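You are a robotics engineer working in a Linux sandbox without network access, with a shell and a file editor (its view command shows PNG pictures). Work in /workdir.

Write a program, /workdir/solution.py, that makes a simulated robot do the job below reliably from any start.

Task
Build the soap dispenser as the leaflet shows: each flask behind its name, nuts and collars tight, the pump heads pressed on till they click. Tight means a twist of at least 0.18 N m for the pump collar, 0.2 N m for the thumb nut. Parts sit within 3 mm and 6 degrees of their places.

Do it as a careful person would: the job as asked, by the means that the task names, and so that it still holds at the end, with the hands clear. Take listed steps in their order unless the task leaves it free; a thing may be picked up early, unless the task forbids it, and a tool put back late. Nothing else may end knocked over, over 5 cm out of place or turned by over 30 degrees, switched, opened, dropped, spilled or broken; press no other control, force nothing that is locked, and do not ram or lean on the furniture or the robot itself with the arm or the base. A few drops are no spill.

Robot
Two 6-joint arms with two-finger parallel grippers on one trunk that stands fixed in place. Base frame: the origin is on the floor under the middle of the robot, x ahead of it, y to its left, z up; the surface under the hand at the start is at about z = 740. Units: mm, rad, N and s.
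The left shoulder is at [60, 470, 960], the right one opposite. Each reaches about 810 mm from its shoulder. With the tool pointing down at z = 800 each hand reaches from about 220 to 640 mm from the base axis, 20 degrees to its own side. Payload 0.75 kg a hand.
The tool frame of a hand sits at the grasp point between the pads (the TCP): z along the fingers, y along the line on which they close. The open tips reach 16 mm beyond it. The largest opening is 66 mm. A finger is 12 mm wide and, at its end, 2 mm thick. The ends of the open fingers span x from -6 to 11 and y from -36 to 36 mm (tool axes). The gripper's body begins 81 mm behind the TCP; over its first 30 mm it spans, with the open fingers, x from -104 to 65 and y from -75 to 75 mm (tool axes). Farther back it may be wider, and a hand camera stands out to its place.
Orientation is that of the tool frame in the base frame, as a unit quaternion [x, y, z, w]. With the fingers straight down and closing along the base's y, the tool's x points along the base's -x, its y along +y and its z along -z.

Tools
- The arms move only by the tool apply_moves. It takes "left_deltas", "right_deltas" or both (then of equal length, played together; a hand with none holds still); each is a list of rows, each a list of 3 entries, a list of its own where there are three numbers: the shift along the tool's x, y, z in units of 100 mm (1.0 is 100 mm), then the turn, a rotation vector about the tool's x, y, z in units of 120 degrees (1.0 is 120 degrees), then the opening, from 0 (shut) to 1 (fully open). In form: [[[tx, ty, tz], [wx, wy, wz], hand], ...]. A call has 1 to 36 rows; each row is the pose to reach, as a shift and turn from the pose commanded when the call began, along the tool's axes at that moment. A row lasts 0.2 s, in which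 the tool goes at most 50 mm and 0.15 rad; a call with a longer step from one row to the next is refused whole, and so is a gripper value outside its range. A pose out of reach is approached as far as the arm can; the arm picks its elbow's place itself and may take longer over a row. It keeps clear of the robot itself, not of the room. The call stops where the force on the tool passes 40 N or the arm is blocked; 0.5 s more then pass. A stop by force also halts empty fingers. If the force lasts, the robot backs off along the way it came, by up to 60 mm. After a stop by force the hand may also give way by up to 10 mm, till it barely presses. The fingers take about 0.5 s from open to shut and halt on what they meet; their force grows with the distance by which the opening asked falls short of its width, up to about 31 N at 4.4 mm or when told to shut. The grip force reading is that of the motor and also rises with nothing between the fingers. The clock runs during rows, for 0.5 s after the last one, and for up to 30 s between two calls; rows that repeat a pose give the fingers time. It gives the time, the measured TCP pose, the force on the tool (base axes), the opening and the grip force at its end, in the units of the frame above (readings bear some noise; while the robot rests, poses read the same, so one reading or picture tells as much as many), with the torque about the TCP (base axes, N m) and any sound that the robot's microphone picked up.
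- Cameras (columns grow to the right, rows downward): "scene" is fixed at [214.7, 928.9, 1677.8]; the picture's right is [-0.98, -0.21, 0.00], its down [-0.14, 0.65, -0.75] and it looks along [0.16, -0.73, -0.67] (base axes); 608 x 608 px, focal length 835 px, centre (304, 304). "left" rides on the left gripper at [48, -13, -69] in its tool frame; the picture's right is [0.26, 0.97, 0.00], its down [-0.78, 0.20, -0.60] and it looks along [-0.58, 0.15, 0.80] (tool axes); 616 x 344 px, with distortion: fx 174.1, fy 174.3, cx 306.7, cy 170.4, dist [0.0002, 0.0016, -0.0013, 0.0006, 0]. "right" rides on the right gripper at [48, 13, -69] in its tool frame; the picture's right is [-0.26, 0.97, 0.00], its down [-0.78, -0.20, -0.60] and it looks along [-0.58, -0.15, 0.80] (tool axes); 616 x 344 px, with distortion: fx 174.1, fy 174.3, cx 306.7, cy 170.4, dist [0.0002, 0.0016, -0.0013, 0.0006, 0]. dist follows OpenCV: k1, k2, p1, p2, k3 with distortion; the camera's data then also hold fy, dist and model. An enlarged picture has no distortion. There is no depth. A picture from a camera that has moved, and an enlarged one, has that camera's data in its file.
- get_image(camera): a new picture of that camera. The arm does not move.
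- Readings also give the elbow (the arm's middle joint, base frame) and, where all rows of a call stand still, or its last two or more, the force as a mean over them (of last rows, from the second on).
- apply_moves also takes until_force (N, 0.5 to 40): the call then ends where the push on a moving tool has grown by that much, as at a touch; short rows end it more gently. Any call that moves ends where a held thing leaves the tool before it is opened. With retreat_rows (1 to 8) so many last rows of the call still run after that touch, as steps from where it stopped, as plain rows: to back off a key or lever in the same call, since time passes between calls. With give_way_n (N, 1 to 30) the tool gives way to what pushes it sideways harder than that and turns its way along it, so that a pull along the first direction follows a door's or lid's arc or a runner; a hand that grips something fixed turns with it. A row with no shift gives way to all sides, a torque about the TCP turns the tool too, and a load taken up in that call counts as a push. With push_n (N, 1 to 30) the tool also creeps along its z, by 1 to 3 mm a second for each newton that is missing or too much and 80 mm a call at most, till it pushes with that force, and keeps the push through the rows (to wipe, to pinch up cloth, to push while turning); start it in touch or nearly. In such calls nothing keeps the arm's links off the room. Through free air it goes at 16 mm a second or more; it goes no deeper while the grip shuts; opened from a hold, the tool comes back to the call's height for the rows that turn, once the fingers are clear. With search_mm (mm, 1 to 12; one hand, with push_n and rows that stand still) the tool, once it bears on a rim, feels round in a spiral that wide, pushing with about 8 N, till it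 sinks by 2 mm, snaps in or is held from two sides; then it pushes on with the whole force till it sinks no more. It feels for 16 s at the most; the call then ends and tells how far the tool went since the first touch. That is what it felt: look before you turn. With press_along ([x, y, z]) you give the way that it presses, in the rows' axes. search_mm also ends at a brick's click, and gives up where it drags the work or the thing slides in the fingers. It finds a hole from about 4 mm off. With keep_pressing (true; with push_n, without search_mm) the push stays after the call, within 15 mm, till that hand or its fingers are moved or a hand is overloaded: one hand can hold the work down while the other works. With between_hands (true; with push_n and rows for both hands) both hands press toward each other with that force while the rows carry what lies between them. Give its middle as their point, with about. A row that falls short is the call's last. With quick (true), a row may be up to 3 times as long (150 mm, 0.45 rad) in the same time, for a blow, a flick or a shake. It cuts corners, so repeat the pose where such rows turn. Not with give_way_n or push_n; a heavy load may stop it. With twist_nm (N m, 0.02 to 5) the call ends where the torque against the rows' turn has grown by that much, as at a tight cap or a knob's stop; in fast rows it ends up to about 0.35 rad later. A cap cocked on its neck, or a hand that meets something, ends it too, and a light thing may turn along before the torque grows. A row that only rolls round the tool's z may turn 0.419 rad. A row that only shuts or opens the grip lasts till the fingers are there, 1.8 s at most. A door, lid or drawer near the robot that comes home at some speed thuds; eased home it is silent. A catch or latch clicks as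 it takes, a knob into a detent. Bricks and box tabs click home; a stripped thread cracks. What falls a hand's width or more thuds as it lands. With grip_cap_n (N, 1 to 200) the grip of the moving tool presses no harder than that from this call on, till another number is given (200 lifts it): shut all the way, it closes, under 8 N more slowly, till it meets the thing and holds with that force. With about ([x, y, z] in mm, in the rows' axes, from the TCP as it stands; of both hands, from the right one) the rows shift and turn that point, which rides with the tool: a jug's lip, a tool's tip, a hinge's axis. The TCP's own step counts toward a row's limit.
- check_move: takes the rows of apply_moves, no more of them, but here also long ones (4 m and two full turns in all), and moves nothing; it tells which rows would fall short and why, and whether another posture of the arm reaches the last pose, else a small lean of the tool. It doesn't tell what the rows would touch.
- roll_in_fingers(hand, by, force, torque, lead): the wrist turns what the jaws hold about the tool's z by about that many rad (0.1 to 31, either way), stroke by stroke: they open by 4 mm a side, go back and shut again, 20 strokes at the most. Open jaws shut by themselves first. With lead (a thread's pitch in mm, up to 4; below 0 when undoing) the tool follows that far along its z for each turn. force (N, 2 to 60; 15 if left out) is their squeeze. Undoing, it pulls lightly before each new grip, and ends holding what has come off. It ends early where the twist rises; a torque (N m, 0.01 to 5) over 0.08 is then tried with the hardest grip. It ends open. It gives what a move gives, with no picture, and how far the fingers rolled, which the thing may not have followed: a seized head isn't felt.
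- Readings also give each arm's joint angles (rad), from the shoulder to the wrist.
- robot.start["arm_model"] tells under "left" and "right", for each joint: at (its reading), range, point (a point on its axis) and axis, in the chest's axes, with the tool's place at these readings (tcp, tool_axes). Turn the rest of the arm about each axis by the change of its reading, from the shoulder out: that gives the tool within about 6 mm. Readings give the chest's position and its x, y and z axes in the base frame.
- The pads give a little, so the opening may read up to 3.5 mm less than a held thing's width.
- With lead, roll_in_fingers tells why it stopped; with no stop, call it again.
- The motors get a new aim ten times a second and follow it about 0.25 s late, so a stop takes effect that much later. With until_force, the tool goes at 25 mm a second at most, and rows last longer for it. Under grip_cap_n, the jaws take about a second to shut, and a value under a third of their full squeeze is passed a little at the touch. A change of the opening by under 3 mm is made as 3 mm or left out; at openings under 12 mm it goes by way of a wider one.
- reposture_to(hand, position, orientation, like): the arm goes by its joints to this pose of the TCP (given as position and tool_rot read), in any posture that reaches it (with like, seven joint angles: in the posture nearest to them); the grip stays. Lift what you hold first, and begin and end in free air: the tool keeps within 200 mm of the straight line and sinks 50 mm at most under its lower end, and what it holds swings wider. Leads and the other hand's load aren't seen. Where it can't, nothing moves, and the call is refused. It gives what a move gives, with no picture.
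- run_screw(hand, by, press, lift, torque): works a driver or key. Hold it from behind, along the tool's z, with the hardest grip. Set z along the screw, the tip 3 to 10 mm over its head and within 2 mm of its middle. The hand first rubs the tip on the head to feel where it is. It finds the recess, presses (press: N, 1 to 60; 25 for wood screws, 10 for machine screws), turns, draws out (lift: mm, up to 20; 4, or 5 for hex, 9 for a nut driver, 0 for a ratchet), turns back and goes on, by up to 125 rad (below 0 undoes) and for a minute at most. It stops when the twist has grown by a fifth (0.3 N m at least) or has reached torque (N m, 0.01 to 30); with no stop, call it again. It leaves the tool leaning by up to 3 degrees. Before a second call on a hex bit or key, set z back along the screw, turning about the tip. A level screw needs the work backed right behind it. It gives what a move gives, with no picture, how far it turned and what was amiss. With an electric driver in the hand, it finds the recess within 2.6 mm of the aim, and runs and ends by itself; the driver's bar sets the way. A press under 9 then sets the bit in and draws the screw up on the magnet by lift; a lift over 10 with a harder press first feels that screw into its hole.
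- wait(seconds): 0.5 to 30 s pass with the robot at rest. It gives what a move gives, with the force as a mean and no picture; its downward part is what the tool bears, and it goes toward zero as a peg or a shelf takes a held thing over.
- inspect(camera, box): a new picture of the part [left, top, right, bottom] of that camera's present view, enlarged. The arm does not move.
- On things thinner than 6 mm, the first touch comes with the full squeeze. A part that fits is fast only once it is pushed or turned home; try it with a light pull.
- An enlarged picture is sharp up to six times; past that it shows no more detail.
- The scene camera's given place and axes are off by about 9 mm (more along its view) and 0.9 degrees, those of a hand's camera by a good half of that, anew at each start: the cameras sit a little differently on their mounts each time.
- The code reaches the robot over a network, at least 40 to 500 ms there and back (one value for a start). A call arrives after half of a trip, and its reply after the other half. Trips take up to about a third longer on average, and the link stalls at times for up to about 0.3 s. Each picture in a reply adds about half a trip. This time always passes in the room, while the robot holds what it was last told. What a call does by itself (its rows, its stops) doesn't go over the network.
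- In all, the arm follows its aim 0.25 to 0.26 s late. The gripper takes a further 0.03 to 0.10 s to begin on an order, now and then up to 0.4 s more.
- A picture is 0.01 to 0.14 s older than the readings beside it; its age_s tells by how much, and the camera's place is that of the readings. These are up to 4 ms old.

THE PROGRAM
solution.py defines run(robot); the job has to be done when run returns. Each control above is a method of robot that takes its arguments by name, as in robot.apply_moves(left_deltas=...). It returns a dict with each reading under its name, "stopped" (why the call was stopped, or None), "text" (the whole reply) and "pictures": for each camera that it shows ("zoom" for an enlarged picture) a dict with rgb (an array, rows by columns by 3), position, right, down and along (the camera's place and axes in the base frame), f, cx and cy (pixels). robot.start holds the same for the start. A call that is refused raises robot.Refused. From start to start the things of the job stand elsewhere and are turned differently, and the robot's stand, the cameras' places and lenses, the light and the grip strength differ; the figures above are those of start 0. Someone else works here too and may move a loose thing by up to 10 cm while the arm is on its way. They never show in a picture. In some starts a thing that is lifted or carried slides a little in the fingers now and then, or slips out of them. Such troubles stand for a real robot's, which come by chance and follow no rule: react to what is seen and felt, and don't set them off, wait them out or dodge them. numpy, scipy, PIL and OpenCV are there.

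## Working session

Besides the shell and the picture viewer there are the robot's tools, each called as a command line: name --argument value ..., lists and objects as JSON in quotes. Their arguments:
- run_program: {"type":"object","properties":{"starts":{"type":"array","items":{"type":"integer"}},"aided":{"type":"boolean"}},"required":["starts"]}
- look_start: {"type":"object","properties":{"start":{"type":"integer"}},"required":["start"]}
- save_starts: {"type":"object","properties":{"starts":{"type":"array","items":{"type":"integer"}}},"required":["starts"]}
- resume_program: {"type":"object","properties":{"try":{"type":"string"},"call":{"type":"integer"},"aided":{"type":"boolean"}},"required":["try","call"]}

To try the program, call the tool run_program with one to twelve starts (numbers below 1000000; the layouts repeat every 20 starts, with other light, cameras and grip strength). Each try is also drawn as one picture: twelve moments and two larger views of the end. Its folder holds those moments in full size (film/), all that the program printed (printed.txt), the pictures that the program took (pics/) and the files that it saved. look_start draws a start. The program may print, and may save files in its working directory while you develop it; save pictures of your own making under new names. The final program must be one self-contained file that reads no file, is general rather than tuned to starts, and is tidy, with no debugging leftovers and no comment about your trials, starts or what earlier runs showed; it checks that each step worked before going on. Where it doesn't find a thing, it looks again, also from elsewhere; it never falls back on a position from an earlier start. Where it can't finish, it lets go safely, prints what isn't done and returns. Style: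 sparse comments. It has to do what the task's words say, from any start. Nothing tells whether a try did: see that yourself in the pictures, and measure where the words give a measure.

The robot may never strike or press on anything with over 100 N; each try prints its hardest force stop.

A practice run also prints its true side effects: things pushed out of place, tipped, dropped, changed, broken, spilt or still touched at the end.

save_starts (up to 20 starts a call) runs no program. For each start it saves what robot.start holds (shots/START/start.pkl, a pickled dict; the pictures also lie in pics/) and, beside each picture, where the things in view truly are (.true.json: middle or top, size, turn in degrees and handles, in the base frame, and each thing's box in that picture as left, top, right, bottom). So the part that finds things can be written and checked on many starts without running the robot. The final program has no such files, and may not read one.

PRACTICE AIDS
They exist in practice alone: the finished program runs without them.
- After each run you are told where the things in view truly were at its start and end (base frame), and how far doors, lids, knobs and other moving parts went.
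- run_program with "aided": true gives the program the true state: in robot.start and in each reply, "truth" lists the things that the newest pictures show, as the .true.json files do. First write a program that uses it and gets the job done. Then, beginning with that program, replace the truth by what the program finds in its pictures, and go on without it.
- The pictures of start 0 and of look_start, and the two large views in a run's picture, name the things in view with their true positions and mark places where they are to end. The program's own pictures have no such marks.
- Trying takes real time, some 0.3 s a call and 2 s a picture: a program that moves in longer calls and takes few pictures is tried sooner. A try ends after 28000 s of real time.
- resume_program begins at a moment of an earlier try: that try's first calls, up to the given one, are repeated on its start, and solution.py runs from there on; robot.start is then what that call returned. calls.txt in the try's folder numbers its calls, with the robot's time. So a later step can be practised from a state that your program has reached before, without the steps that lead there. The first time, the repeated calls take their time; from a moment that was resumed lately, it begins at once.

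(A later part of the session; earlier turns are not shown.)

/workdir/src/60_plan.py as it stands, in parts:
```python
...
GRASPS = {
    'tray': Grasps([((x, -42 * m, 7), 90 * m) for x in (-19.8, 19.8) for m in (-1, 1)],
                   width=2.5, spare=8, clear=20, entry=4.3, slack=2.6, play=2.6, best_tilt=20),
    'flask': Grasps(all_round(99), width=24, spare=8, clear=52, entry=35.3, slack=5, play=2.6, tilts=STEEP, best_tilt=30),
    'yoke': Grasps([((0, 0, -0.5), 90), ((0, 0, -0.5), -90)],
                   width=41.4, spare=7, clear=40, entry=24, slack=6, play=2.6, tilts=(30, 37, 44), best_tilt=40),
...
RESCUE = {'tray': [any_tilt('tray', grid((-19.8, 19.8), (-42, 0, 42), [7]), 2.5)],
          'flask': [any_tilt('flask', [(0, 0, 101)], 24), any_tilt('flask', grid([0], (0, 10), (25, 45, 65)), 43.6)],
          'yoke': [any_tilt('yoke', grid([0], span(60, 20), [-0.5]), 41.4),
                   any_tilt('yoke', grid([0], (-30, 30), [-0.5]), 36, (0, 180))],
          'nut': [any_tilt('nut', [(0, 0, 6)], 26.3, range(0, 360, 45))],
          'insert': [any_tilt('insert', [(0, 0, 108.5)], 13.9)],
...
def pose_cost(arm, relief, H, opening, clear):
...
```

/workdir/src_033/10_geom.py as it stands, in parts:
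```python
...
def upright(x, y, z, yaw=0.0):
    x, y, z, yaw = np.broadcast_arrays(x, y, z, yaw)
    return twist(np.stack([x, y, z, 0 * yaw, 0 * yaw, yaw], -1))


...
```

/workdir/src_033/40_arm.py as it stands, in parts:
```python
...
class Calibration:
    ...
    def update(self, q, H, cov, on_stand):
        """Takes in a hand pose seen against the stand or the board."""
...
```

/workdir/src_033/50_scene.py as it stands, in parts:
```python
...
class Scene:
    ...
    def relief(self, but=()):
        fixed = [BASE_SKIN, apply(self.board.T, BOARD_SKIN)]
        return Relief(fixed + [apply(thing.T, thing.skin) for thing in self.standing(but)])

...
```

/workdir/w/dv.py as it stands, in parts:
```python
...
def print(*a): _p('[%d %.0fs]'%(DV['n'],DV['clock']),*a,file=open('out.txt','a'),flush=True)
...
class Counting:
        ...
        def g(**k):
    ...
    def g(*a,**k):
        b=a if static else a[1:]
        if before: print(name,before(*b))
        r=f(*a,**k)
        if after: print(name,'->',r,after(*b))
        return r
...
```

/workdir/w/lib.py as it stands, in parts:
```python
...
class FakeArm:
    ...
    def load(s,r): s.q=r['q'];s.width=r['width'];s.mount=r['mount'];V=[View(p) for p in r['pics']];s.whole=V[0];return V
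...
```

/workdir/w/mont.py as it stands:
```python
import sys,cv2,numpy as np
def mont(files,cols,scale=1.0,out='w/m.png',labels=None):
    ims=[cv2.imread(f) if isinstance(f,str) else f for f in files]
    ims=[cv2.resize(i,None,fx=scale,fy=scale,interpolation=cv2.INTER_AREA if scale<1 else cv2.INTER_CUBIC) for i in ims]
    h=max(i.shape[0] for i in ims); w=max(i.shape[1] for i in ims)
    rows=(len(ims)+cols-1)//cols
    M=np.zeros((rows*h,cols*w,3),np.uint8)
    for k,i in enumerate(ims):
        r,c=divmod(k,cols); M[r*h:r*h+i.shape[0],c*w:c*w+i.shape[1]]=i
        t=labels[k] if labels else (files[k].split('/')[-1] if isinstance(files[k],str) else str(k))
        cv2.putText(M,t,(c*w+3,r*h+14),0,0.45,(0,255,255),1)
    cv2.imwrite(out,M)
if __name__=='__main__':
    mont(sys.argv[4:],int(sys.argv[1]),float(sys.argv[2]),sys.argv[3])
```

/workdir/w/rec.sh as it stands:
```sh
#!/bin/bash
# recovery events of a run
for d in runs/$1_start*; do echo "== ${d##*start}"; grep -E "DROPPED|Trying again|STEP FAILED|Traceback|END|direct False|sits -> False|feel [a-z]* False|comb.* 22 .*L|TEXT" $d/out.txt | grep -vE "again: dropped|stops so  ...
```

run_program --starts '[109,110,111,112,113,114,115,116,117,118,119,120]'

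```text
start 109: the program ran to its end; ended at 2559 s after 1496 calls; force stops 0; side effects: none; picture: runs/033_start109/film.png
truly, at the start (base frame, mm): shampoo flask middle [522.0, 260.0, 809.0], turned -98.0 degrees; pump insert middle [595.0, -135.0, 821.0], turned -93.0 degrees; body wash flask middle [615.0, 305.0, 809.0], turned -92.0 degrees; pump insert middle [591.0, -190.0, 821.0], turned -93.0 degrees; lotion flask middle [527.0, 350.0, 809.0], turned -86.0 degrees; pump insert middle [588.0, -244.0, 821.0], turned -93.0 degrees; locking yoke middle [366.0, 69.0, 766.0], turned -93.0 degrees; drip tray middle [373.0, 291.0, 761.0], turned 64.0 degrees; pump collar middle [510.0, -120.0, 760.0], turned -93.0 degrees; pump head middle [430.0, -115.0, 763.0], turned -93.0 degrees; pump collar middle [507.0, -183.0, 760.0], turned -93.0 degrees; pump head middle [425.0, -172.0, 763.0], turned 63.0 degrees; pump collar middle [518.0, -243.0, 760.0], turned 80.0 degrees; pump head middle [422.0, -241.0, 763.0], turned -93.0 degrees; thumb nut middle [349.0, -113.0, 758.0], turned -62.0 degrees; thumb nut middle [350.0, -201.0, 758.0], turned -93.0 degrees
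truly, at the end (base frame, mm): shampoo flask middle [577.0, 116.0, 821.0], turned -5.0 degrees; body wash flask middle [573.0, 56.0, 821.0], turned -95.0 degrees; pump insert middle [572.0, 57.0, 843.0], turned -16.0 degrees; lotion flask middle [569.0, -3.0, 821.0], turned -4.0 degrees; pump insert middle [570.0, -3.0, 843.0], turned -4.0 degrees; locking yoke middle [573.0, 55.0, 857.0], turned -93.0 degrees; drip tray middle [515.0, 61.0, 773.0], turned -94.0 degrees; pump collar middle [577.0, 116.0, 875.0], turned -144.0 degrees; pump head middle [562.0, 57.0, 909.0], turned -94.0 degrees; pump collar middle [573.0, 56.0, 875.0], turned -133.0 degrees; pump head middle [559.0, -3.0, 909.0], turned -93.0 degrees; pump collar middle [569.0, -3.0, 875.0], turned 171.0 degrees; pump head middle [566.0, 117.0, 909.0], turned -94.0 degrees; thumb nut middle [580.0, 166.0, 866.0], turned -38.0 degrees; thumb nut middle [565.0, -53.0, 866.0], turned 38.0 degrees

start 110: the program ran to its end; ended at 1790 s after 1323 calls; force stops 0; side effects: none; picture: runs/033_start110/film.png
truly, at the start (base frame, mm): shampoo flask middle [471.0, 259.0, 809.0], turned -95.0 degrees; pump insert middle [563.0, -132.0, 821.0], turned -90.0 degrees; body wash flask middle [561.0, 308.0, 809.0], turned -89.0 degrees; pump insert middle [563.0, -187.0, 821.0], turned -90.0 degrees; lotion flask middle [472.0, 349.0, 809.0], turned -83.0 degrees; pump insert middle [563.0, -242.0, 821.0], turned -90.0 degrees; locking yoke middle [325.0, 60.0, 766.0], turned -90.0 degrees; drip tray middle [366.0, 299.0, 761.0], turned -90.0 degrees; pump collar middle [478.0, -122.0, 760.0], turned -90.0 degrees; pump head middle [398.0, -121.0, 763.0], turned -90.0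 degrees; pump collar middle [495.0, -194.0, 760.0], turned 50.0 degrees; pump head middle [397.0, -184.0, 763.0], turned -90.0 degrees; pump collar middle [487.0, -258.0, 760.0], turned -73.0 degrees; pump head middle [397.0, -247.0, 763.0], turned -90.0 degrees; thumb nut middle [323.0, -140.0, 758.0], turned -90.0 degrees; thumb nut middle [335.0, -206.0, 758.0], turned -119.0 degrees
truly, at the end (base frame, mm): shampoo flask middle [530.0, 118.0, 821.0], turned 0.0 degrees; pump insert middle [530.0, 59.0, 843.0], turned -28.0 degrees; body wash flask middle [530.0, 59.0, 821.0], turned -90.0 degrees; pump insert middle [530.0, -1.0, 843.0], turned -50.0 degrees; lotion flask middle [530.0, -1.0, 821.0], turned -1.0 degrees; pump insert middle [531.0, 119.0, 843.0], turned -157.0 degrees; locking yoke middle [531.0, 58.0, 857.0], turned 90.0 degrees; drip tray middle [471.0, 60.0, 773.0], turned -89.0 degrees; pump collar middle [530.0, 118.0, 875.0], turned -127.0 degrees; pump head middle [520.0, 59.0, 909.0], turned -89.0 degrees; pump collar middle [530.0, 59.0, 875.0], turned 115.0 degrees; pump head middle [519.0, -1.0, 909.0], turned -88.0 degrees; pump collar middle [530.0, -1.0, 875.0], turned 18.0 degrees; pump head middle [520.0, 119.0, 909.0], turned -89.0 degrees; thumb nut middle [530.0, 169.0, 866.0], turned -43.0 degrees; thumb nut middle [530.0, -51.0, 866.0], turned 54.0 degrees

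start 111: the program ran to its end; ended at 1966 s after 1514 calls; force stops 0; side effects: none; picture: runs/033_start111/film.png
truly, at the start (base frame, mm): shampoo flask middle [505.0, 208.0, 809.0], turned -99.0 degrees; pump insert middle [571.0, -188.0, 821.0], turned -94.0 degrees; body wash flask middle [599.0, 252.0, 809.0], turned -93.0 degrees; pump insert middle [567.0, -243.0, 821.0], turned -94.0 degrees; lotion flask middle [512.0, 298.0, 809.0], turned -87.0 degrees; pump insert middle [563.0, -297.0, 821.0], turned -94.0 degrees; locking yoke middle [346.0, 19.0, 766.0], turned -94.0 degrees; drip tray middle [403.0, 256.0, 761.0], turned -94.0 degrees; pump collar middle [496.0, -185.0, 760.0], turned 16.0 degrees; pump head middle [406.0, -168.0, 763.0], turned 40.0 degrees; pump collar middle [483.0, -234.0, 760.0], turned -94.0 degrees; pump head middle [402.0, -228.0, 763.0], turned -94.0 degrees; pump collar middle [478.0, -297.0, 760.0], turned -94.0 degrees; pump head middle [391.0, -305.0, 763.0], turned -44.0 degrees; thumb nut middle [312.0, -163.0, 758.0], turned 74.0 degrees; thumb nut middle [310.0, -263.0, 758.0], turned 145.0 degrees
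truly, at the end (base frame, mm): shampoo flask middle [554.0, 66.0, 821.0], turned -94.0 degrees; pump insert middle [551.0, 8.0, 843.0], turned -25.0 degrees; body wash flask middle [551.0, 7.0, 821.0], turned -94.0 degrees; pump insert middle [548.0, -52.0, 843.0], turned -28.0 degrees; lotion flask middle [548.0, -53.0, 821.0], turned -4.0 degrees; pump insert middle [553.0, 66.0, 843.0], turned -144.0 degrees; locking yoke middle [551.0, 6.0, 857.0], turned -93.0 degrees; drip tray middle [492.0, 11.0, 773.0], turned 88.0 degrees; pump collar middle [548.0, -53.0, 875.0], turned 65.0 degrees; pump head middle [540.0, 8.0, 909.0], turned -93.0 degrees; pump collar middle [554.0, 66.0, 875.0], turned 146.0 degrees; pump head middle [537.0, -52.0, 909.0], turned -92.0 degrees; pump collar middle [551.0, 7.0, 875.0], turned -39.0 degrees; pump head middle [543.0, 67.0, 909.0], turned -93.0 degrees; thumb nut middle [556.0, 117.0, 866.0], turned 98.0 degrees; thumb nut middle [545.0, -103.0, 866.0], turned -72.0 degrees

start 112: the program ran to its end; ended at 1760 s after 1252 calls; force stops 0; side effects: none; picture: runs/033_start112/film.png
truly, at the start (base frame, mm): shampoo flask middle [450.0, 159.0, 809.0], turned -99.0 degrees; pump insert middle [517.0, -236.0, 821.0], turned -94.0 degrees; body wash flask middle [544.0, 203.0, 809.0], turned -93.0 degrees; pump insert middle [513.0, -291.0, 821.0], turned -94.0 degrees; lotion flask middle [474.0, 262.0, 809.0], turned 102.0 degrees; pump insert middle [509.0, -346.0, 821.0], turned -94.0 degrees; locking yoke middle [291.0, -30.0, 766.0], turned -94.0 degrees; drip tray middle [348.0, 207.0, 761.0], turned -94.0 degrees; pump collar middle [433.0, -220.0, 760.0], turned -94.0 degrees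; pump head middle [352.0, -215.0, 763.0], turned -94.0 degrees; pump collar middle [428.0, -283.0, 760.0], turned -94.0 degrees; pump head middle [348.0, -277.0, 763.0], turned -94.0 degrees; pump collar middle [424.0, -346.0, 760.0], turned -94.0 degrees; pump head middle [343.0, -340.0, 763.0], turned -94.0 degrees; thumb nut middle [277.0, -229.0, 758.0], turned -94.0 degrees; thumb nut middle [272.0, -299.0, 758.0], turned -94.0 degrees
truly, at the end (base frame, mm): shampoo flask middle [502.0, 14.0, 821.0], turned -5.0 degrees; pump insert middle [497.0, -46.0, 843.0], turned -20.0 degrees; body wash flask middle [497.0, -45.0, 821.0], turned -96.0 degrees; pump insert middle [493.0, -104.0, 843.0], turned -102.0 degrees; lotion flask middle [493.0, -105.0, 821.0], turned -5.0 degrees; pump insert middle [502.0, 14.0, 843.0], turned 32.0 degrees; locking yoke middle [498.0, -44.0, 857.0], turned -94.0 degrees; drip tray middle [438.0, -40.0, 773.0], turned -94.0 degrees; pump collar middle [493.0, -105.0, 875.0], turned -35.0 degrees; pump head middle [487.0, -45.0, 909.0], turned -94.0 degrees; pump collar middle [497.0, -45.0, 875.0], turned -4.0 degrees; pump head middle [492.0, 14.0, 909.0], turned -94.0 degrees; pump collar middle [502.0, 14.0, 875.0], turned 36.0 degrees; pump head middle [483.0, -103.0, 909.0], turned -94.0 degrees; thumb nut middle [506.0, 64.0, 866.0], turned -58.0 degrees; thumb nut middle [488.0, -155.0, 866.0], turned 71.0 degrees

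start 113: the program ran to its end; ended at 2346 s after 1466 calls; force stops 0; side effects: none; picture: runs/033_start113/film.png
truly, at the start (base frame, mm): shampoo flask middle [487.0, 230.0, 809.0], turned -149.0 degrees; pump insert middle [554.0, -188.0, 821.0], turned -97.0 degrees; body wash flask middle [599.0, 250.0, 809.0], turned -96.0 degrees; pump insert middle [548.0, -243.0, 821.0], turned -97.0 degrees; lotion flask middle [514.0, 300.0, 809.0], turned -90.0 degrees; pump insert middle [542.0, -297.0, 821.0], turned -97.0 degrees; locking yoke middle [337.0, 28.0, 766.0], turned -97.0 degrees; drip tray middle [373.0, 275.0, 761.0], turned 82.0 degrees; pump collar middle [471.0, -169.0, 760.0], turned -97.0 degrees; pump head middle [391.0, -159.0, 763.0], turned -97.0 degrees; pump collar middle [464.0, -231.0, 760.0], turned -97.0 degrees; pump head middle [403.0, -230.0, 763.0], turned -114.0 degrees; pump collar middle [441.0, -294.0, 760.0], turned -106.0 degrees; pump head middle [376.0, -285.0, 763.0], turned -97.0 degrees; thumb nut middle [315.0, -171.0, 758.0], turned -97.0 degrees; thumb nut middle [322.0, -250.0, 758.0], turned 89.0 degrees
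truly, at the end (base frame, mm): shampoo flask middle [550.0, 64.0, 821.0], turned 82.0 degrees; pump insert middle [543.0, 5.0, 843.0], turned -2.0 degrees; body wash flask middle [543.0, 5.0, 821.0], turned -97.0 degrees; pump insert middle [536.0, -55.0, 843.0], turned -109.0 degrees; lotion flask middle [536.0, -55.0, 821.0], turned 171.0 degrees; pump insert middle [550.0, 65.0, 843.0], turned -156.0 degrees; locking yoke middle [543.0, 4.0, 857.0], turned -96.0 degrees; drip tray middle [484.0, 12.0, 773.0], turned 84.0 degrees; pump collar middle [543.0, 5.0, 875.0], turned 3.0 degrees; pump head middle [532.0, 6.0, 909.0], turned -96.0 degrees; pump collar middle [536.0, -55.0, 875.0], turned -37.0 degrees; pump head middle [540.0, 66.0, 909.0], turned -97.0 degrees; pump collar middle [550.0, 64.0, 875.0], turned 173.0 degrees; pump head middle [526.0, -53.0, 909.0], turned -97.0 degrees; thumb nut middle [555.0, 114.0, 866.0], turned -72.0 degrees; thumb nut middle [530.0, -105.0, 866.0], turned -114.0 degrees

start 114: the program ran to its end; ended at 1675 s after 1324 calls; force stops 0; side effects: none; picture: runs/033_start114/film.png
truly, at the start (base frame, mm): shampoo flask middle [435.0, 222.0, 809.0], turned -88.0 degrees; pump insert middle [574.0, -154.0, 821.0], turned -83.0 degrees; body wash flask middle [505.0, 271.0, 809.0], turned -39.0 degrees; pump insert middle [580.0, -209.0, 821.0], turned -83.0 degrees; lotion flask middle [425.0, 312.0, 809.0], turned -76.0 degrees; pump insert middle [586.0, -264.0, 821.0], turned -83.0 degrees; locking yoke middle [314.0, 7.0, 766.0], turned -83.0 degrees; drip tray middle [326.0, 250.0, 761.0], turned -83.0 degrees; pump collar middle [488.0, -154.0, 760.0], turned -83.0 degrees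; pump head middle [408.0, -163.0, 763.0], turned -83.0 degrees; pump collar middle [495.0, -217.0, 760.0], turned -83.0 degrees; pump head middle [433.0, -208.0, 763.0], turned 78.0 degrees; pump collar middle [502.0, -279.0, 760.0], turned -83.0 degrees; pump head middle [422.0, -289.0, 763.0], turned -83.0 degrees; thumb nut middle [336.0, -192.0, 758.0], turned -83.0 degrees; thumb nut middle [344.0, -261.0, 758.0], turned -83.0 degrees
truly, at the end (base frame, mm): shampoo flask middle [512.0, 89.0, 821.0], turned 96.0 degrees; pump insert middle [525.0, -30.0, 843.0], turned -86.0 degrees; body wash flask middle [518.0, 30.0, 821.0], turned -175.0 degrees; pump insert middle [518.0, 30.0, 843.0], turned -126.0 degrees; lotion flask middle [525.0, -30.0, 821.0], turned 95.0 degrees; locking yoke middle [518.0, 29.0, 857.0], turned -84.0 degrees; drip tray middle [459.0, 24.0, 773.0], turned -84.0 degrees; pump collar middle [525.0, -30.0, 875.0], turned -44.0 degrees; pump head middle [514.0, -31.0, 909.0], turned -84.0 degrees; pump collar middle [512.0, 89.0, 875.0], turned -145.0 degrees; pump head middle [507.0, 29.0, 909.0], turned -83.0 degrees; pump collar middle [518.0, 30.0, 875.0], turned 179.0 degrees; pump head middle [502.0, 88.0, 909.0], turned -84.0 degrees; thumb nut middle [506.0, 139.0, 866.0], turned -110.0 degrees; thumb nut middle [530.0, -80.0, 866.0], turned 80.0 degrees

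start 115: the program ran to its end; ended at 3209 s after 2871 calls; force stops 0; side effects: none; picture: runs/033_start115/film.png
truly, at the start (base frame, mm): shampoo flask middle [486.0, 207.0, 809.0], turned -91.0 degrees; pump insert middle [531.0, -170.0, 821.0], turned -96.0 degrees; body wash flask middle [573.0, 268.0, 809.0], turned -95.0 degrees; pump insert middle [525.0, -225.0, 821.0], turned -96.0 degrees; lotion flask middle [488.0, 317.0, 809.0], turned -89.0 degrees; pump insert middle [519.0, -280.0, 821.0], turned -96.0 degrees; locking yoke middle [313.0, 45.0, 766.0], turned -96.0 degrees; drip tray middle [329.0, 273.0, 761.0], turned 76.0 degrees; pump collar middle [453.0, -167.0, 760.0], turned -98.0 degrees; pump head middle [367.0, -142.0, 763.0], turned -96.0 degrees; pump collar middle [440.0, -214.0, 760.0], turned -96.0 degrees; pump head middle [360.0, -205.0, 763.0], turned -96.0 degrees; pump collar middle [423.0, -290.0, 760.0], turned -177.0 degrees; pump head middle [353.0, -268.0, 763.0], turned -96.0 degrees; thumb nut middle [291.0, -154.0, 758.0], turned -96.0 degrees; thumb nut middle [283.0, -224.0, 758.0], turned -96.0 degrees
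truly, at the end (base frame, mm): shampoo flask middle [527.0, 80.0, 821.0], turned 173.0 degrees; body wash flask middle [519.0, 21.0, 821.0], turned 172.0 degrees; pump insert middle [512.0, -37.0, 843.0], turned -100.0 degrees; lotion flask middle [513.0, -38.0, 821.0], turned -8.0 degrees; pump insert middle [527.0, 81.0, 843.0], turned -147.0 degrees; locking yoke middle [519.0, 20.0, 857.0], turned -96.0 degrees; drip tray middle [461.0, 28.0, 773.0], turned -96.0 degrees; pump collar middle [539.0, -178.0, 760.0], turned -98.0 degrees; pump head middle [368.0, -143.0, 763.0], turned -96.0 degrees; pump collar middle [527.0, 80.0, 875.0], turned -98.0 degrees; pump head middle [362.0, -206.0, 763.0], turned -96.0 degrees; pump collar middle [519.0, 21.0, 875.0], turned -66.0 degrees; pump head middle [355.0, -268.0, 763.0], turned -96.0 degrees; thumb nut middle [507.0, -88.0, 866.0], turned 111.0 degrees

start 116: the program ran to its end; ended at 1804 s after 1213 calls; force stops 0; side effects: none; picture: runs/033_start116/film.png
truly, at the start (base frame, mm): shampoo flask middle [444.0, 199.0, 809.0], turned 55.0 degrees; pump insert middle [528.0, -177.0, 821.0], turned -89.0 degrees; body wash flask middle [514.0, 263.0, 809.0], turned -88.0 degrees; pump insert middle [529.0, -232.0, 821.0], turned -89.0 degrees; lotion flask middle [423.0, 301.0, 809.0], turned -82.0 degrees; pump insert middle [530.0, -287.0, 821.0], turned -89.0 degrees; locking yoke middle [284.0, 8.0, 766.0], turned -89.0 degrees; drip tray middle [319.0, 249.0, 761.0], turned -89.0 degrees; pump collar middle [442.0, -169.0, 760.0], turned -89.0 degrees; pump head middle [362.0, -170.0, 763.0], turned -89.0 degrees; pump collar middle [441.0, -248.0, 760.0], turned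 -177.0 degrees; pump head middle [363.0, -233.0, 763.0], turned -89.0 degrees; pump collar middle [445.0, -295.0, 760.0], turned -89.0 degrees; pump head middle [364.0, -296.0, 763.0], turned -89.0 degrees; thumb nut middle [288.0, -192.0, 758.0], turned -89.0 degrees; thumb nut middle [289.0, -262.0, 758.0], turned -89.0 degrees
truly, at the end (base frame, mm): shampoo flask middle [491.0, 71.0, 821.0], turned -89.0 degrees; pump insert middle [492.0, 13.0, 843.0], turned 10.0 degrees; body wash flask middle [491.0, 12.0, 821.0], turned -89.0 degrees; pump insert middle [492.0, -48.0, 843.0], turned -63.0 degrees; lotion flask middle [492.0, -48.0, 821.0], turned 90.0 degrees; locking yoke middle [491.0, 11.0, 857.0], turned -89.0 degrees; drip tray middle [432.0, 11.0, 773.0], turned 91.0 degrees; pump collar middle [491.0, 12.0, 875.0], turned -31.0 degrees; pump head middle [481.0, 12.0, 909.0], turned -86.0 degrees; pump collar middle [491.0, 71.0, 875.0], turned -56.0 degrees; pump head middle [480.0, 70.0, 909.0], turned -88.0 degrees; pump collar middle [492.0, -48.0, 875.0], turned -7.0 degrees; pump head middle [481.0, -48.0, 909.0], turned -89.0 degrees; thumb nut middle [489.0, 122.0, 866.0], turned -116.0 degrees; thumb nut middle [493.0, -98.0, 866.0], turned 95.0 degrees

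start 117: the program ran to its end; ended at 1914 s after 1491 calls; force stops 0; side effects: none; picture: runs/033_start117/film.png
truly, at the start (base frame, mm): shampoo flask middle [491.0, 218.0, 809.0], turned -93.0 degrees; pump insert middle [598.0, -169.0, 821.0], turned -88.0 degrees; body wash flask middle [580.0, 271.0, 809.0], turned -87.0 degrees; pump insert middle [600.0, -224.0, 821.0], turned -88.0 degrees; lotion flask middle [489.0, 308.0, 809.0], turned -81.0 degrees; pump insert middle [602.0, -279.0, 821.0], turned -88.0 degrees; locking yoke middle [353.0, 14.0, 766.0], turned -88.0 degrees; drip tray middle [414.0, 195.0, 761.0], turned 89.0 degrees; pump collar middle [513.0, -161.0, 760.0], turned -88.0 degrees; pump head middle [446.0, -161.0, 763.0], turned -34.0 degrees; pump collar middle [515.0, -224.0, 760.0], turned -88.0 degrees; pump head middle [434.0, -227.0, 763.0], turned -88.0 degrees; pump collar middle [517.0, -287.0, 760.0], turned -88.0 degrees; pump head middle [436.0, -290.0, 763.0], turned -88.0 degrees; thumb nut middle [359.0, -186.0, 758.0], turned -88.0 degrees; thumb nut middle [370.0, -275.0, 758.0], turned 167.0 degrees
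truly, at the end (base frame, mm): shampoo flask middle [559.0, 79.0, 821.0], turned 2.0 degrees; pump insert middle [562.0, -39.0, 843.0], turned -94.0 degrees; body wash flask middle [560.0, 20.0, 821.0], turned -88.0 degrees; pump insert middle [561.0, 20.0, 843.0], turned -127.0 degrees; lotion flask middle [562.0, -40.0, 821.0], turned 1.0 degrees; locking yoke middle [560.0, 19.0, 857.0], turned -89.0 degrees; drip tray middle [501.0, 19.0, 773.0], turned -88.0 degrees; pump collar middle [562.0, -40.0, 875.0], turned -27.0 degrees; pump head middle [550.0, 20.0, 909.0], turned -89.0 degrees; pump collar middle [559.0, 79.0, 875.0], turned -100.0 degrees; pump head middle [552.0, -40.0, 909.0], turned -87.0 degrees; pump collar middle [560.0, 20.0, 875.0], turned -165.0 degrees; pump head middle [548.0, 79.0, 909.0], turned -89.0 degrees; thumb nut middle [557.0, 130.0, 866.0], turned -110.0 degrees; thumb nut middle [563.0, -90.0, 866.0], turned 12.0 degrees

start 118: the program ran to its end; ended at 1969 s after 1346 calls; force stops 0; side effects: none; picture: runs/033_start118/film.png
truly, at the start (base frame, mm): shampoo flask middle [484.0, 257.0, 809.0], turned -100.0 degrees; pump insert middle [545.0, -139.0, 821.0], turned -95.0 degrees; body wash flask middle [588.0, 289.0, 809.0], turned 172.0 degrees; pump insert middle [540.0, -194.0, 821.0], turned -95.0 degrees; lotion flask middle [507.0, 331.0, 809.0], turned 13.0 degrees; pump insert middle [536.0, -249.0, 821.0], turned -95.0 degrees; locking yoke middle [322.0, 70.0, 766.0], turned -95.0 degrees; drip tray middle [413.0, 240.0, 761.0], turned -93.0 degrees; pump collar middle [461.0, -122.0, 760.0], turned -95.0 degrees; pump head middle [381.0, -115.0, 763.0], turned -95.0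 degrees; pump collar middle [456.0, -185.0, 760.0], turned -95.0 degrees; pump head middle [375.0, -178.0, 763.0], turned -95.0 degrees; pump collar middle [450.0, -248.0, 760.0], turned -95.0 degrees; pump head middle [397.0, -242.0, 763.0], turned 7.0 degrees; thumb nut middle [305.0, -129.0, 758.0], turned -95.0 degrees; thumb nut middle [305.0, -210.0, 758.0], turned 101.0 degrees
truly, at the end (base frame, mm): shampoo flask middle [534.0, 113.0, 821.0], turned -6.0 degrees; pump insert middle [529.0, 52.0, 843.0], turned -15.0 degrees; body wash flask middle [529.0, 52.0, 821.0], turned 175.0 degrees; pump insert middle [524.0, -7.0, 843.0], turned -3.0 degrees; lotion flask middle [524.0, -7.0, 821.0], turned 85.0 degrees; pump insert middle [534.0, 113.0, 843.0], turned -156.0 degrees; locking yoke middle [529.0, 52.0, 857.0], turned 85.0 degrees; drip tray middle [470.0, 59.0, 773.0], turned 85.0 degrees; pump collar middle [534.0, 113.0, 875.0], turned 173.0 degrees; pump head middle [519.0, 53.0, 909.0], turned -94.0 degrees; pump collar middle [529.0, 52.0, 875.0], turned 13.0 degrees; pump head middle [523.0, 114.0, 909.0], turned -93.0 degrees; pump collar middle [524.0, -7.0, 875.0], turned -40.0 degrees; pump head middle [513.0, -7.0, 909.0], turned -93.0 degrees; thumb nut middle [538.0, 163.0, 866.0], turned -87.0 degrees; thumb nut middle [519.0, -57.0, 866.0], turned -124.0 degrees

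start 119: the program ran to its end; ended at 2083 s after 1639 calls; force stops 0; side effects: none; picture: runs/033_start119/film.png
truly, at the start (base frame, mm): shampoo flask middle [501.0, 321.0, 809.0], turned -92.0 degrees; pump insert middle [614.0, -64.0, 821.0], turned -87.0 degrees; body wash flask middle [588.0, 375.0, 809.0], turned -86.0 degrees; pump insert middle [617.0, -119.0, 821.0], turned -87.0 degrees; lotion flask middle [496.0, 411.0, 809.0], turned -80.0 degrees; pump insert middle [620.0, -174.0, 821.0], turned -87.0 degrees; locking yoke middle [365.0, 114.0, 766.0], turned -87.0 degrees; drip tray middle [358.0, 356.0, 761.0], turned 77.0 degrees; pump collar middle [529.0, -58.0, 760.0], turned -87.0 degrees; pump head middle [448.0, -62.0, 763.0], turned -87.0 degrees; pump collar middle [532.0, -121.0, 760.0], turned -87.0 degrees; pump head middle [451.0, -125.0, 763.0], turned -87.0 degrees; pump collar middle [535.0, -184.0, 760.0], turned -87.0 degrees; pump head middle [449.0, -188.0, 763.0], turned 70.0 degrees; thumb nut middle [375.0, -86.0, 758.0], turned -87.0 degrees; thumb nut middle [378.0, -156.0, 758.0], turned -87.0 degrees
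truly, at the end (base frame, mm): shampoo flask middle [569.0, 183.0, 821.0], turned 2.0 degrees; pump insert middle [575.0, 63.0, 843.0], turned -21.0 degrees; body wash flask middle [572.0, 123.0, 821.0], turned -88.0 degrees; pump insert middle [572.0, 123.0, 843.0], turned 11.0 degrees; lotion flask middle [575.0, 63.0, 821.0], turned 2.0 degrees; pump insert middle [570.0, 183.0, 843.0], turned -98.0 degrees; locking yoke middle [572.0, 123.0, 857.0], turned 93.0 degrees; drip tray middle [513.0, 122.0, 773.0], turned -87.0 degrees; pump collar middle [572.0, 123.0, 875.0], turned -141.0 degrees; pump head middle [561.0, 123.0, 909.0], turned -87.0 degrees; pump collar middle [569.0, 183.0, 875.0], turned -104.0 degrees; pump head middle [564.0, 62.0, 909.0], turned -88.0 degrees; pump collar middle [575.0, 63.0, 875.0], turned 147.0 degrees; pump head middle [559.0, 182.0, 909.0], turned -87.0 degrees; thumb nut middle [567.0, 233.0, 866.0], turned -69.0 degrees; thumb nut middle [576.0, 14.0, 866.0], turned 114.0 degrees

start 120: the program ran to its end; ended at 2196 s after 1232 calls; force stops 0; side effects: none; picture: runs/033_start120/film.png
truly, at the start (base frame, mm): shampoo flask middle [415.0, 245.0, 809.0], turned -93.0 degrees; pump insert middle [525.0, -141.0, 821.0], turned -88.0 degrees; body wash flask middle [503.0, 299.0, 809.0], turned -87.0 degrees; pump insert middle [527.0, -196.0, 821.0], turned -88.0 degrees; lotion flask middle [400.0, 317.0, 809.0], turned -16.0 degrees; pump insert middle [529.0, -251.0, 821.0], turned -88.0 degrees; locking yoke middle [278.0, 40.0, 766.0], turned -88.0 degrees; drip tray middle [309.0, 281.0, 761.0], turned -88.0 degrees; pump collar middle [440.0, -134.0, 760.0], turned -88.0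 degrees; pump head middle [359.0, -137.0, 763.0], turned -88.0 degrees; pump collar middle [442.0, -197.0, 760.0], turned -88.0 degrees; pump head middle [361.0, -200.0, 763.0], turned -88.0 degrees; pump collar middle [444.0, -260.0, 760.0], turned -88.0 degrees; pump head middle [364.0, -263.0, 763.0], turned -88.0 degrees; thumb nut middle [286.0, -160.0, 758.0], turned -88.0 degrees; thumb nut middle [288.0, -230.0, 758.0], turned -88.0 degrees
truly, at the end (base frame, mm): shampoo flask middle [482.0, 107.0, 821.0], turned 91.0 degrees; pump insert middle [482.0, 108.0, 843.0], turned -20.0 degrees; body wash flask middle [484.0, 48.0, 821.0], turned -88.0 degrees; pump insert middle [484.0, 49.0, 843.0], turned -7.0 degrees; lotion flask middle [486.0, -12.0, 821.0], turned 91.0 degrees; pump insert middle [486.0, -12.0, 843.0], turned -55.0 degrees; locking yoke middle [483.0, 47.0, 857.0], turned 92.0 degrees; drip tray middle [424.0, 47.0, 773.0], turned -88.0 degrees; pump collar middle [482.0, 107.0, 875.0], turned 180.0 degrees; pump head middle [473.0, 48.0, 909.0], turned -88.0 degrees; pump collar middle [484.0, 48.0, 875.0], turned 2.0 degrees; pump head middle [475.0, -12.0, 909.0], turned -87.0 degrees; pump collar middle [486.0, -12.0, 875.0], turned -23.0 degrees; pump head middle [471.0, 108.0, 909.0], turned -88.0 degrees; thumb nut middle [480.0, 158.0, 866.0], turned 65.0 degrees; thumb nut middle [487.0, -62.0, 866.0], turned 9.0 degrees
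```

```bash
cd /workdir; cp -r src src_033; w/rec.sh 033 120 14
```

```text
== 109
[683s]    stopped in row 10 (left hand): the torque grew by the amount asked; the commanded pose is now the measured one
[695s]    stopped in row 3 (left hand): the torque grew by the amount asked; the commanded pose is now the measured one
[1094s]    stopped in row 4 (right hand): the torque grew by the amount asked; the commanded pose is now the measured on
[1116s]    stopped in row 3 (right hand): the torque grew by the amount asked; the commanded pose is now the measured on
[1126s]    stopped in row 4 (right hand): the torque grew by the amount asked; the commanded pose is now the measured on
[1136s] insert right cost 4  tilt 44 az 10 at 37 -188 755.6
[1404s] collar right cost 3  tilt 30 az -50 at -50 -240 752.0
[1740s]    stopped in row 3 (left hand): the torque grew by the amount asked; the commanded pose is now the measured one
[1750s]    stopped in row 8 (left hand): the torque grew by the amount asked; the commanded pose is now the measured one
[1764s] collar right cost 3  tilt 30 az -20 at -49 -177 752.0
[1812s] sits -> False collar 2 -5 0 -0 -0 -0.0
[2008s]    stopped in row 14 (left hand): the torque grew by the amount asked; the commanded pose is now the measured on
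[2024s]    stopped in row 11 (left hand): the torque grew by the amount asked; the commanded pose is now the measured on
[2265s]    stopped in row 9 (right hand): the torque grew by the amount asked; the commanded pose is now the measured on
== 110
[548s]    stopped in row 8 (left hand): the torque grew by the amount asked; the commanded pose is now the measured one
[565s]    stopped in row 3 (left hand): the torque grew by the amount asked; the commanded pose is now the measured one
[572s]    stopped in row 5 (left hand): the torque grew by the amount asked; the commanded pose is now the measured one
[838s]    stopped in row 9 (right hand): the torque grew by the amount asked; the commanded pose is now the measured one
[1198s]    stopped in row 9 (left hand): the torque grew by the amount asked; the commanded pose is now the measured one
[1210s]    stopped in row 6 (left hand): the torque grew by the amount asked; the commanded pose is now the measured one
[1220s] collar right cost 3  tilt 30 az -20 at -49 -181 752.0
[1417s]    stopped in row 3 (left hand): the torque grew by the amount asked; the commanded pose is now the measured one
[1426s]    stopped in row 6 (left hand): the torque grew by the amount asked; the commanded pose is now the measured one
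[1590s]    stopped in row 3 (right hand): the torque grew by the amount asked; the commanded pose is now the measured on
[1597s]    stopped in row 4 (right hand): the torque grew by the amount asked; the commanded pose is now the measured on
[1657s] head right cost 3  tilt 30 az -170 at -125 -306 752.0
[1790s] END real 3534 moves 3183 pics 209
== 111
[46s]  tray is not where it was
[100s] sits -> False tray -1 0 -0 -0 3 0.2
[118s]  fingers missed the tray
[343s]   feel yoke False |0 0 34 f2|0 0 28 f1|-0 0 27 f1|-0 0 24 f2|-0 0 24 f1|0 0 24 f4|0 2 23 f5|0 2 23 f7|0 1 23 f8|w
[382s]   feel yoke False |-0 0 34 f0|1 1 32 f1|1 -0 27 f2|0 0 23 f4|0 1 23 f5|0 1 23 f5|w-0 -0 24 f4|-0 -0 24 f1|w0 1 23
[687s]    stopped in row 13 (left hand): the torque grew by the amount asked; the commanded pose is now the measured one
[696s]    stopped in row 9 (left hand): the torque grew by the amount asked; the commanded pose is now the measured one
[956s]    stopped in row 14 (right hand): the torque grew by the amount asked; the commanded pose is now the measured on
[964s]    stopped in row 3 (right hand): the torque grew by the amount asked; the commanded pose is now the measured one
[1393s]    stopped in row 3 (left hand): the torque grew by the amount asked; the commanded pose is now the measured one
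[1402s]    stopped in row 10 (left hand): the torque grew by the amount asked; the commanded pose is now the measured on
[1413s] collar right cost 3  tilt 20 az 40 at -53 -242 752.0
[1590s]    stopped in row 14 (left hand): the torque grew by the amount asked; the commanded pose is now the measured on
[1601s]    stopped in row 4 (left hand): the torque grew by the amount asked; the commanded pose is now the measured one
== 112
[295s]  nut is not where it was
[580s]    stopped in row 3 (left hand): the torque grew by the amount asked; the commanded pose is now the measured one
[591s]    stopped in row 8 (left hand): the torque grew by the amount asked; the commanded pose is now the measured one
[856s]    stopped in row 4 (right hand): the torque grew by the amount asked; the commanded pose is now the measured one
[865s]    stopped in row 9 (right hand): the torque grew by the amount asked; the commanded pose is now the measured one
[1178s]    stopped in row 14 (right hand): the torque grew by the amount asked; the commanded pose is now the measured o
[1190s]    stopped in row 3 (right hand): the torque grew by the amount asked; the commanded pose is now the measured on
[1360s]    stopped in row 14 (left hand): the torque grew by the amount asked; the commanded pose is now the measured on
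[1374s]    stopped in row 8 (left hand): the torque grew by the amount asked; the commanded pose is now the measured one
[1536s]    stopped in row 3 (right hand): the torque grew by the amount asked; the commanded pose is now the measured on
[1545s]    stopped in row 8 (right hand): the torque grew by the amount asked; the commanded pose is now the measured on
[1617s] head right cost 3  tilt 30 az -179 at -121 -242 752.0
[1760s] END real 3294 moves 2912 pics 254
== 113
[653s]    stopped in row 5 (left hand): the torque grew by the amount asked; the commanded pose is now the measured one
[673s]    stopped in row 2 (left hand): the torque grew by the amount asked; the commanded pose is now the measured one
[684s]    stopped in row 13 (left hand): the torque grew by the amount asked; the commanded pose is now the measured one
[983s]    stopped in row 5 (right hand): the torque grew by the amount asked; the commanded pose is now the measured one
[1001s]    stopped in row 3 (right hand): the torque grew by the amount asked; the commanded pose is now the measured on
[1578s]    stopped in row 3 (left hand): the torque grew by the amount asked; the commanded pose is now the measured one
[1588s]    stopped in row 9 (left hand): the torque grew by the amount asked; the commanded pose is now the measured one
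[1602s] collar right cost 3  tilt 30 az -30 at -66 -307 752.0
[1840s]    stopped in row 7 (left hand): the torque grew by the amount asked; the commanded pose is now the measured one
[1851s]    stopped in row 4 (left hand): the torque grew by the amount asked; the commanded pose is now the measured one
[2059s]    stopped in row 4 (right hand): the torque grew by the amount asked; the commanded pose is now the measured on
[2071s]    stopped in row 11 (right hand): the torque grew by the amount asked; the commanded pose is now the measured o
[2137s] head right cost 3  tilt 30 az -166 at -103 -250 752.0
[2346s] END real 4336 moves 3882 pics 328
== 114
[509s]    stopped in row 16 (left hand): the torque grew by the amount asked; the commanded pose is now the measured one
[519s]    stopped in row 3 (left hand): the torque grew by the amount asked; the commanded pose is now the measured one
[786s]    stopped in row 3 (right hand): the torque grew by the amount asked; the commanded pose is now the measured one
[795s]    stopped in row 9 (right hand): the torque grew by the amount asked; the commanded pose is now the measured one
[1115s]    stopped in row 6 (left hand): the torque grew by the amount asked; the commanded pose is now the measured one
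[1122s]    stopped in row 3 (left hand): the torque grew by the amount asked; the commanded pose is now the measured one
[1132s] collar right cost 3  tilt 20 az 40 at -50 -178 752.0
[1141s]  collar is not where it was
[1146s] collar right cost 3  tilt 30 az -40 at -50 -242 752.0
[1327s]    stopped in row 3 (left hand): the torque grew by the amount asked; the commanded pose is now the measured one
[1334s]    stopped in row 4 (left hand): the torque grew by the amount asked; the commanded pose is now the measured one
[1491s]    stopped in row 13 (right hand): the torque grew by the amount asked; the commanded pose is now the measured o
[1501s]    stopped in row 3 (right hand): the torque grew by the amount asked; the commanded pose is now the measured on
[1556s] head right cost 3  tilt 30 az 171 at -118 -305 752.0
== 115
[92s] sits -> False tray -0 0 -0 0 -3 0.4
[604s]    stopped in row 3 (left hand): the torque grew by the amount asked; the commanded pose is now the measured one
[612s]    stopped in row 5 (left hand): the torque grew by the amount asked; the commanded pose is now the measured one
[872s]    stopped in row 2 (right hand): the torque grew by the amount asked; the commanded pose is now the measured one
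[879s]    stopped in row 4 (right hand): the torque grew by the amount asked; the commanded pose is now the measured one
[1266s]    stopped in row 7 (left hand): the torque grew by the amount asked; the commanded pose is now the measured one
[1274s]    stopped in row 3 (left hand): the torque grew by the amount asked; the commanded pose is now the measured one
[1285s] collar right cost 4  tilt 20 az 40 at -43 -195 752.0
[1293s]  collar is not where it was
[1298s] collar right cost 3  tilt 30 az -50 at -51 -242 752.0
[1502s]    stopped in row 3 (left hand): the torque grew by the amount asked; the commanded pose is now the measured one
[1511s]    stopped in row 5 (left hand): the torque grew by the amount asked; the commanded pose is now the measured one
[1523s] Trying again: no hand can take the collar
[1578s] comb 1.00/135 64 -269 763 L115
== 116
[567s]    stopped in row 3 (left hand): the torque grew by the amount asked; the commanded pose is now the measured one
[574s]    stopped in row 6 (left hand): the torque grew by the amount asked; the commanded pose is now the measured one
[865s]    stopped in row 4 (right hand): the torque grew by the amount asked; the commanded pose is now the measured one
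[871s]    stopped in row 3 (right hand): the torque grew by the amount asked; the commanded pose is now the measured one
[1229s]    stopped in row 9 (left hand): the torque grew by the amount asked; the commanded pose is now the measured one
[1241s]    stopped in row 5 (left hand): the torque grew by the amount asked; the commanded pose is now the measured one
[1431s]    stopped in row 3 (left hand): the torque grew by the amount asked; the commanded pose is now the measured one
[1440s]    stopped in row 6 (left hand): the torque grew by the amount asked; the commanded pose is now the measured one
[1615s]    stopped in row 3 (right hand): the torque grew by the amount asked; the commanded pose is now the measured on
[1677s] head right cost 2  tilt 30 az -160 at -121 -241 752.0
[1692s]  head is not where it was
[1804s] END real 3364 moves 3014 pics 223
== 117
[530s]    stopped in row 14 (left hand): the torque grew by the amount asked; the commanded pose is now the measured one
[540s]    stopped in row 3 (left hand): the torque grew by the amount asked; the commanded pose is now the measured one
[824s]    stopped in row 3 (right hand): the torque grew by the amount asked; the commanded pose is now the measured one
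[865s]    stopped in row 4 (right hand): the torque grew by the amount asked; the commanded pose is now the measured one
[1301s]    stopped in row 3 (left hand): the torque grew by the amount asked; the commanded pose is now the measured one
[1320s] collar right cost 3  tilt 30 az -50 at -51 -242 752.0
[1517s]    stopped in row 3 (left hand): the torque grew by the amount asked; the commanded pose is now the measured one
[1524s]    stopped in row 4 (left hand): the torque grew by the amount asked; the commanded pose is now the measured one
[1697s]    stopped in row 3 (right hand): the torque grew by the amount asked; the commanded pose is now the measured on
[1705s]    stopped in row 7 (right hand): the torque grew by the amount asked; the commanded pose is now the measured on
[1765s] head right cost 3  tilt 30 az 171 at -120 -305 752.0
[1810s] sits -> False head -8 0 -0 0 -0 1.1
[1914s] END real 3678 moves 3254 pics 269
== 118
[597s]    stopped in row 3 (left hand): the torque grew by the amount asked; the commanded pose is now the measured one
[604s]    stopped in row 6 (left hand): the torque grew by the amount asked; the commanded pose is now the measured one
[892s]    stopped in row 3 (right hand): the torque grew by the amount asked; the commanded pose is now the measured one
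[921s]    stopped in row 7 (right hand): the torque grew by the amount asked; the commanded pose is now the measured one
[1290s]    stopped in row 8 (left hand): the torque grew by the amount asked; the commanded pose is now the measured one
[1303s]    stopped in row 14 (left hand): the torque grew by the amount asked; the commanded pose is now the measured on
[1315s] collar right cost 3  tilt 30 az -20 at -51 -180 752.0
[1526s]    stopped in row 15 (left hand): the torque grew by the amount asked; the commanded pose is now the measured on
[1539s]    stopped in row 5 (left hand): the torque grew by the amount asked; the commanded pose is now the measured one
[1722s]    stopped in row 6 (right hand): the torque grew by the amount asked; the commanded pose is now the measured on
[1729s]    stopped in row 3 (right hand): the torque grew by the amount asked; the commanded pose is now the measured on
[1796s] head right cost 3  tilt 30 az -169 at -123 -242 752.0
[1969s] END real 3773 moves 3382 pics 265
== 119
[531s]    stopped in row 14 (left hand): the torque grew by the amount asked; the commanded pose is now the measured one
[539s]    stopped in row 3 (left hand): the torque grew by the amount asked; the commanded pose is now the measured one
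[880s]    stopped in row 8 (right hand): the torque grew by the amount asked; the commanded pose is now the measured one
[900s]    stopped in row 2 (right hand): the torque grew by the amount asked; the commanded pose is now the measured one
[907s]    stopped in row 4 (right hand): the torque grew by the amount asked; the commanded pose is now the measured one
[914s] insert right cost 5  tilt 60 az 80 at 36 -299 755.6
[1012s] insert right cost 5  tilt 60 az -20 at 37 -243 755.6
[1332s]    stopped in row 4 (left hand): the torque grew by the amount asked; the commanded pose is now the measured one
[1340s]    stopped in row 9 (left hand): the torque grew by the amount asked; the commanded pose is now the measured one
[1352s] collar right cost 3  tilt 30 az 1 at -47 -242 752.0
[1533s]    stopped in row 3 (left hand): the torque grew by the amount asked; the commanded pose is now the measured one
[1543s]    stopped in row 10 (left hand): the torque grew by the amount asked; the commanded pose is now the measured on
[1553s] collar right cost 3  tilt 30 az -49 at -46 -306 752.0
[1827s]    stopped in row 3 (left hand): the torque grew by the amount asked; the commanded pose is now the measured one
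== 120
[684s]    stopped in row 15 (left hand): the torque grew by the amount asked; the commanded pose is now the measured one
[697s]    stopped in row 8 (left hand): the torque grew by the amount asked; the commanded pose is now the measured one
[1027s]    stopped in row 14 (right hand): the torque grew by the amount asked; the commanded pose is now the measured o
[1052s]    stopped in row 2 (right hand): the torque grew by the amount asked; the commanded pose is now the measured on
[1062s]    stopped in row 3 (right hand): the torque grew by the amount asked; the commanded pose is now the measured on
[1477s]    stopped in row 3 (left hand): the torque grew by the amount asked; the commanded pose is now the measured one
[1489s]    stopped in row 8 (left hand): the torque grew by the amount asked; the commanded pose is now the measured one
[1706s]    stopped in row 3 (left hand): the torque grew by the amount asked; the commanded pose is now the measured one
[1718s]    stopped in row 8 (left hand): the torque grew by the amount asked; the commanded pose is now the measured one
[1920s]    stopped in row 5 (right hand): the torque grew by the amount asked; the commanded pose is now the measured on
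[1929s]    stopped in row 3 (right hand): the torque grew by the amount asked; the commanded pose is now the measured on
[2001s] head right cost 3  tilt 30 az -179 at -116 -306 752.0
[2130s]  head is not where it was
[2196s] END real 3896 moves 3450 pics 305
```

```bash
cd /workdir && sed -i 's/again: dropped|stops so far|heard/again: dropped|stops so far|heard|torque grew/' w/rec.sh; w/rec.sh 033 130 40 | sed -n '/== 115/,/== 116/p' | head -32; grep -n "def way_out" -A10 src/*.py | cut -d- -f3-; ls runs/033_start115 | grep -E "collar|comb" | awk -F_ '{n=substr($1,2)+0; if (n>1150 && n<1330) printf "%s ", $0}'
```

```text
== 115
[92s] sits -> False tray -0 0 -0 0 -3 0.4
[1285s] collar right cost 4  tilt 20 az 40 at -43 -195 752.0
[1293s]  collar is not where it was
[1298s] collar right cost 3  tilt 30 az -50 at -51 -242 752.0
[1523s] Trying again: no hand can take the collar
[1578s] comb 1.00/135 64 -269 763 L115
[1602s] comb 0.67/164 -240 -315 774 L69
[1648s] comb 0.71/155 -79 116 780 L94
[1711s] comb 0.71/174 -159 331 765 L89
[1725s] Trying again: no hand can take the collar
[1878s] comb 0.68/143 38 335 775 L102
[1903s] comb 0.69/165 -149 331 773 L95
[1917s] Trying again: no hand can take the collar
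[1984s] comb 0.71/154 -231 -335 775 L104
[2083s] comb 0.68/167 -79 346 760 L90
[2097s] Trying again: no hand can take the collar
[2129s] comb 0.69/146 51 -124 765 L90
[2156s] comb 0.67/140 10 -132 766 L93
[2242s] comb 0.71/168 44 334 769 L76
[2268s] comb 0.67/164 -131 346 760 L90
[2277s] comb 0.67/164 -94 347 755 L90
[2291s] Trying again: no hand can take the collar
[2344s] comb 1.00/132 65 -272 779 L119
[2454s] comb 0.69/166 36 111 788 L66
[2484s] Trying again: no hand can take the collar
[2534s] comb 0.69/173 -145 -347 752 L87
[2572s] comb 0.68/165 -241 -320 775 L69
[2618s] comb 0.77/188 -277 -145 764 L60
[2645s] comb 1.00/159 61 43 769 L120
[2682s] comb 0.67/164 37 350 757 L85
[2696s] Trying again: no hand can take the collar
src/40_arm.py:19:def way_out(H):
    """The shift that a hand at the rack has to make before it can rise."""
    tips = H[..., :3, 3] + 16 * H[..., :3, 2]
    return np.multiply.outer(-(tips[..., 0] + 15) * under_rack(tips, 32), (1, 0, 0))


class Chain:
    """An arm's kinematics in the robot's base frame."""

    def __init__(self, side):
        self.sign = 1 if side == 'right' else -1
o1165_4_comb.jpg o1180_6_comb.jpg o1195_7_comb.jpg o1226_8_comb.jpg o1236_9_comb.jpg o1266_0_comb.jpg o1296_1_comb.jpg o1311_2_comb.jpg o1316_3_collar.jpg 
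```

```bash
cd /workdir && grep -E "match collar" runs/033_start115/out.txt | awk '{n=substr($1,2)+0; if (n>1130 && n<1400) print}' | cut -c1-120 | head; python3 w/mont.py 2 1 /tmp/m.png runs/033_start115/o1316_3_collar.jpg runs/033_start115/o1165_4_comb.jpg; cat > /tmp/c1.py <<'EOF'
exec(open('/workdir/w/lib.py').read())
st=pickle.load(open('/workdir/runs/033_start%s/ck_set_inserts.pkl'%sys.argv[1],'rb'));S=Scene()
for t,d in zip(S.things,st['things']): t.__dict__.update(d)
arms=[FakeArm('left'),FakeArm('right')]
for a,d in zip(arms,st['arms']): a.calibration.__dict__.update(d['cal'])
for t in S.things:
    if t.kind=='collar': t.T=None
th=S.things[-1];relief=S.relief([th]);G=GRASPS['collar'];A=arms[1]
print('    ',*['%3d'%(-y) for y in np.arange(-135,-360,-8)])
for x in np.arange(-15,70,8):
    row=''
    for y in np.arange(-135,-360,-8):
        T=upright(x,y,752)
        if max(0,17.2-x)**2+max(0,x-52.7)**2+min(max(0,abs(y-c)-3.75) for c in(-164.25,-326.4))**2<16.7**2: row+='   #';continue
        c=(pose_cost(A,relief,T@G.poses,G.opening,G.clear)+G.bias).min()
        if np.isfinite(c): row+='%4d'%c;continue
        c=min(pose_cost(A,relief,T@g.poses,g.opening,g.clear).min() for g in RESCUE['collar']);row+='   r' if np.isfinite(c) else '   .'
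    print('%3d'%x,row)
EOF
python3 /tmp/c1.py 115
```

```text
[1316 1725s]   match collar 0.92/113 -0.7 -3.6 -0.8 0.0 0.0 -0.0 @ 40.5 -195.1 752.0
     135 143 151 159 167 175 183 191 199 207 215 223 231 239 247 255 263 271 279 287 295 303 311 319 327 335 343 351 359
-15    .   .   6   1   1   0   0   0   0   0   0   0   0   0   0   0   0   0   0   0   0   0   0   0   0   0   0   0   0
 -7    .   .   9   3   2   1   0   0   0   0   0   0   0   0   0   0   0   0   0   0   0   0   0   0   0   0   0   0   0
  1    .   .   .   #   #   2   0   0   1   1   0   0   0   0   0   0   0   0   0   1   1   1   1   #   #   1   0   0   0
  9    .   .   #   #   #   #   2   2   2   1   0   0   0   0   1   1   1   1   1   1   1   1   #   #   #   #   #   0   0
 17    .   .   #   #   #   #   #   8   5   2   1   1   1   1   1   1   1   1   1   2   6   6   #   #   #   #   #   0   0
 25    .   .   #   #   #   #   #   .  12   4   1   1   1   1   2   2   2   2   4   8   .   .   #   #   #   #   #   0   0
 33    .   .   #   #   #   #   #   .   .   9   8   4   4   4   4   4   4   4   8   .   .   .   #   #   #   #   #   0   0
 41    .   .   #   #   #   #   #   .   .   .  13   8   8   8   8   8   8   8  13   .   .   .   #   #   #   #   #   0   0
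 49    .   .   #   #   #   #   #   .   .   .   .  13  13  13  13  13  13  13   .   .   .   .   #   #   #   #   #   0   0
 57    .   .   #   #   #   #   #   .   .   .   .   .   .   .   .   .   .   .   .   .   .   .   #   #   #   #   #   0   0
 65    .   .   #   #   #   #   .   .   .   .   .   .   .   .   .   .   .   .   .   .   .   .   .   #   #   #   0   0   0
```

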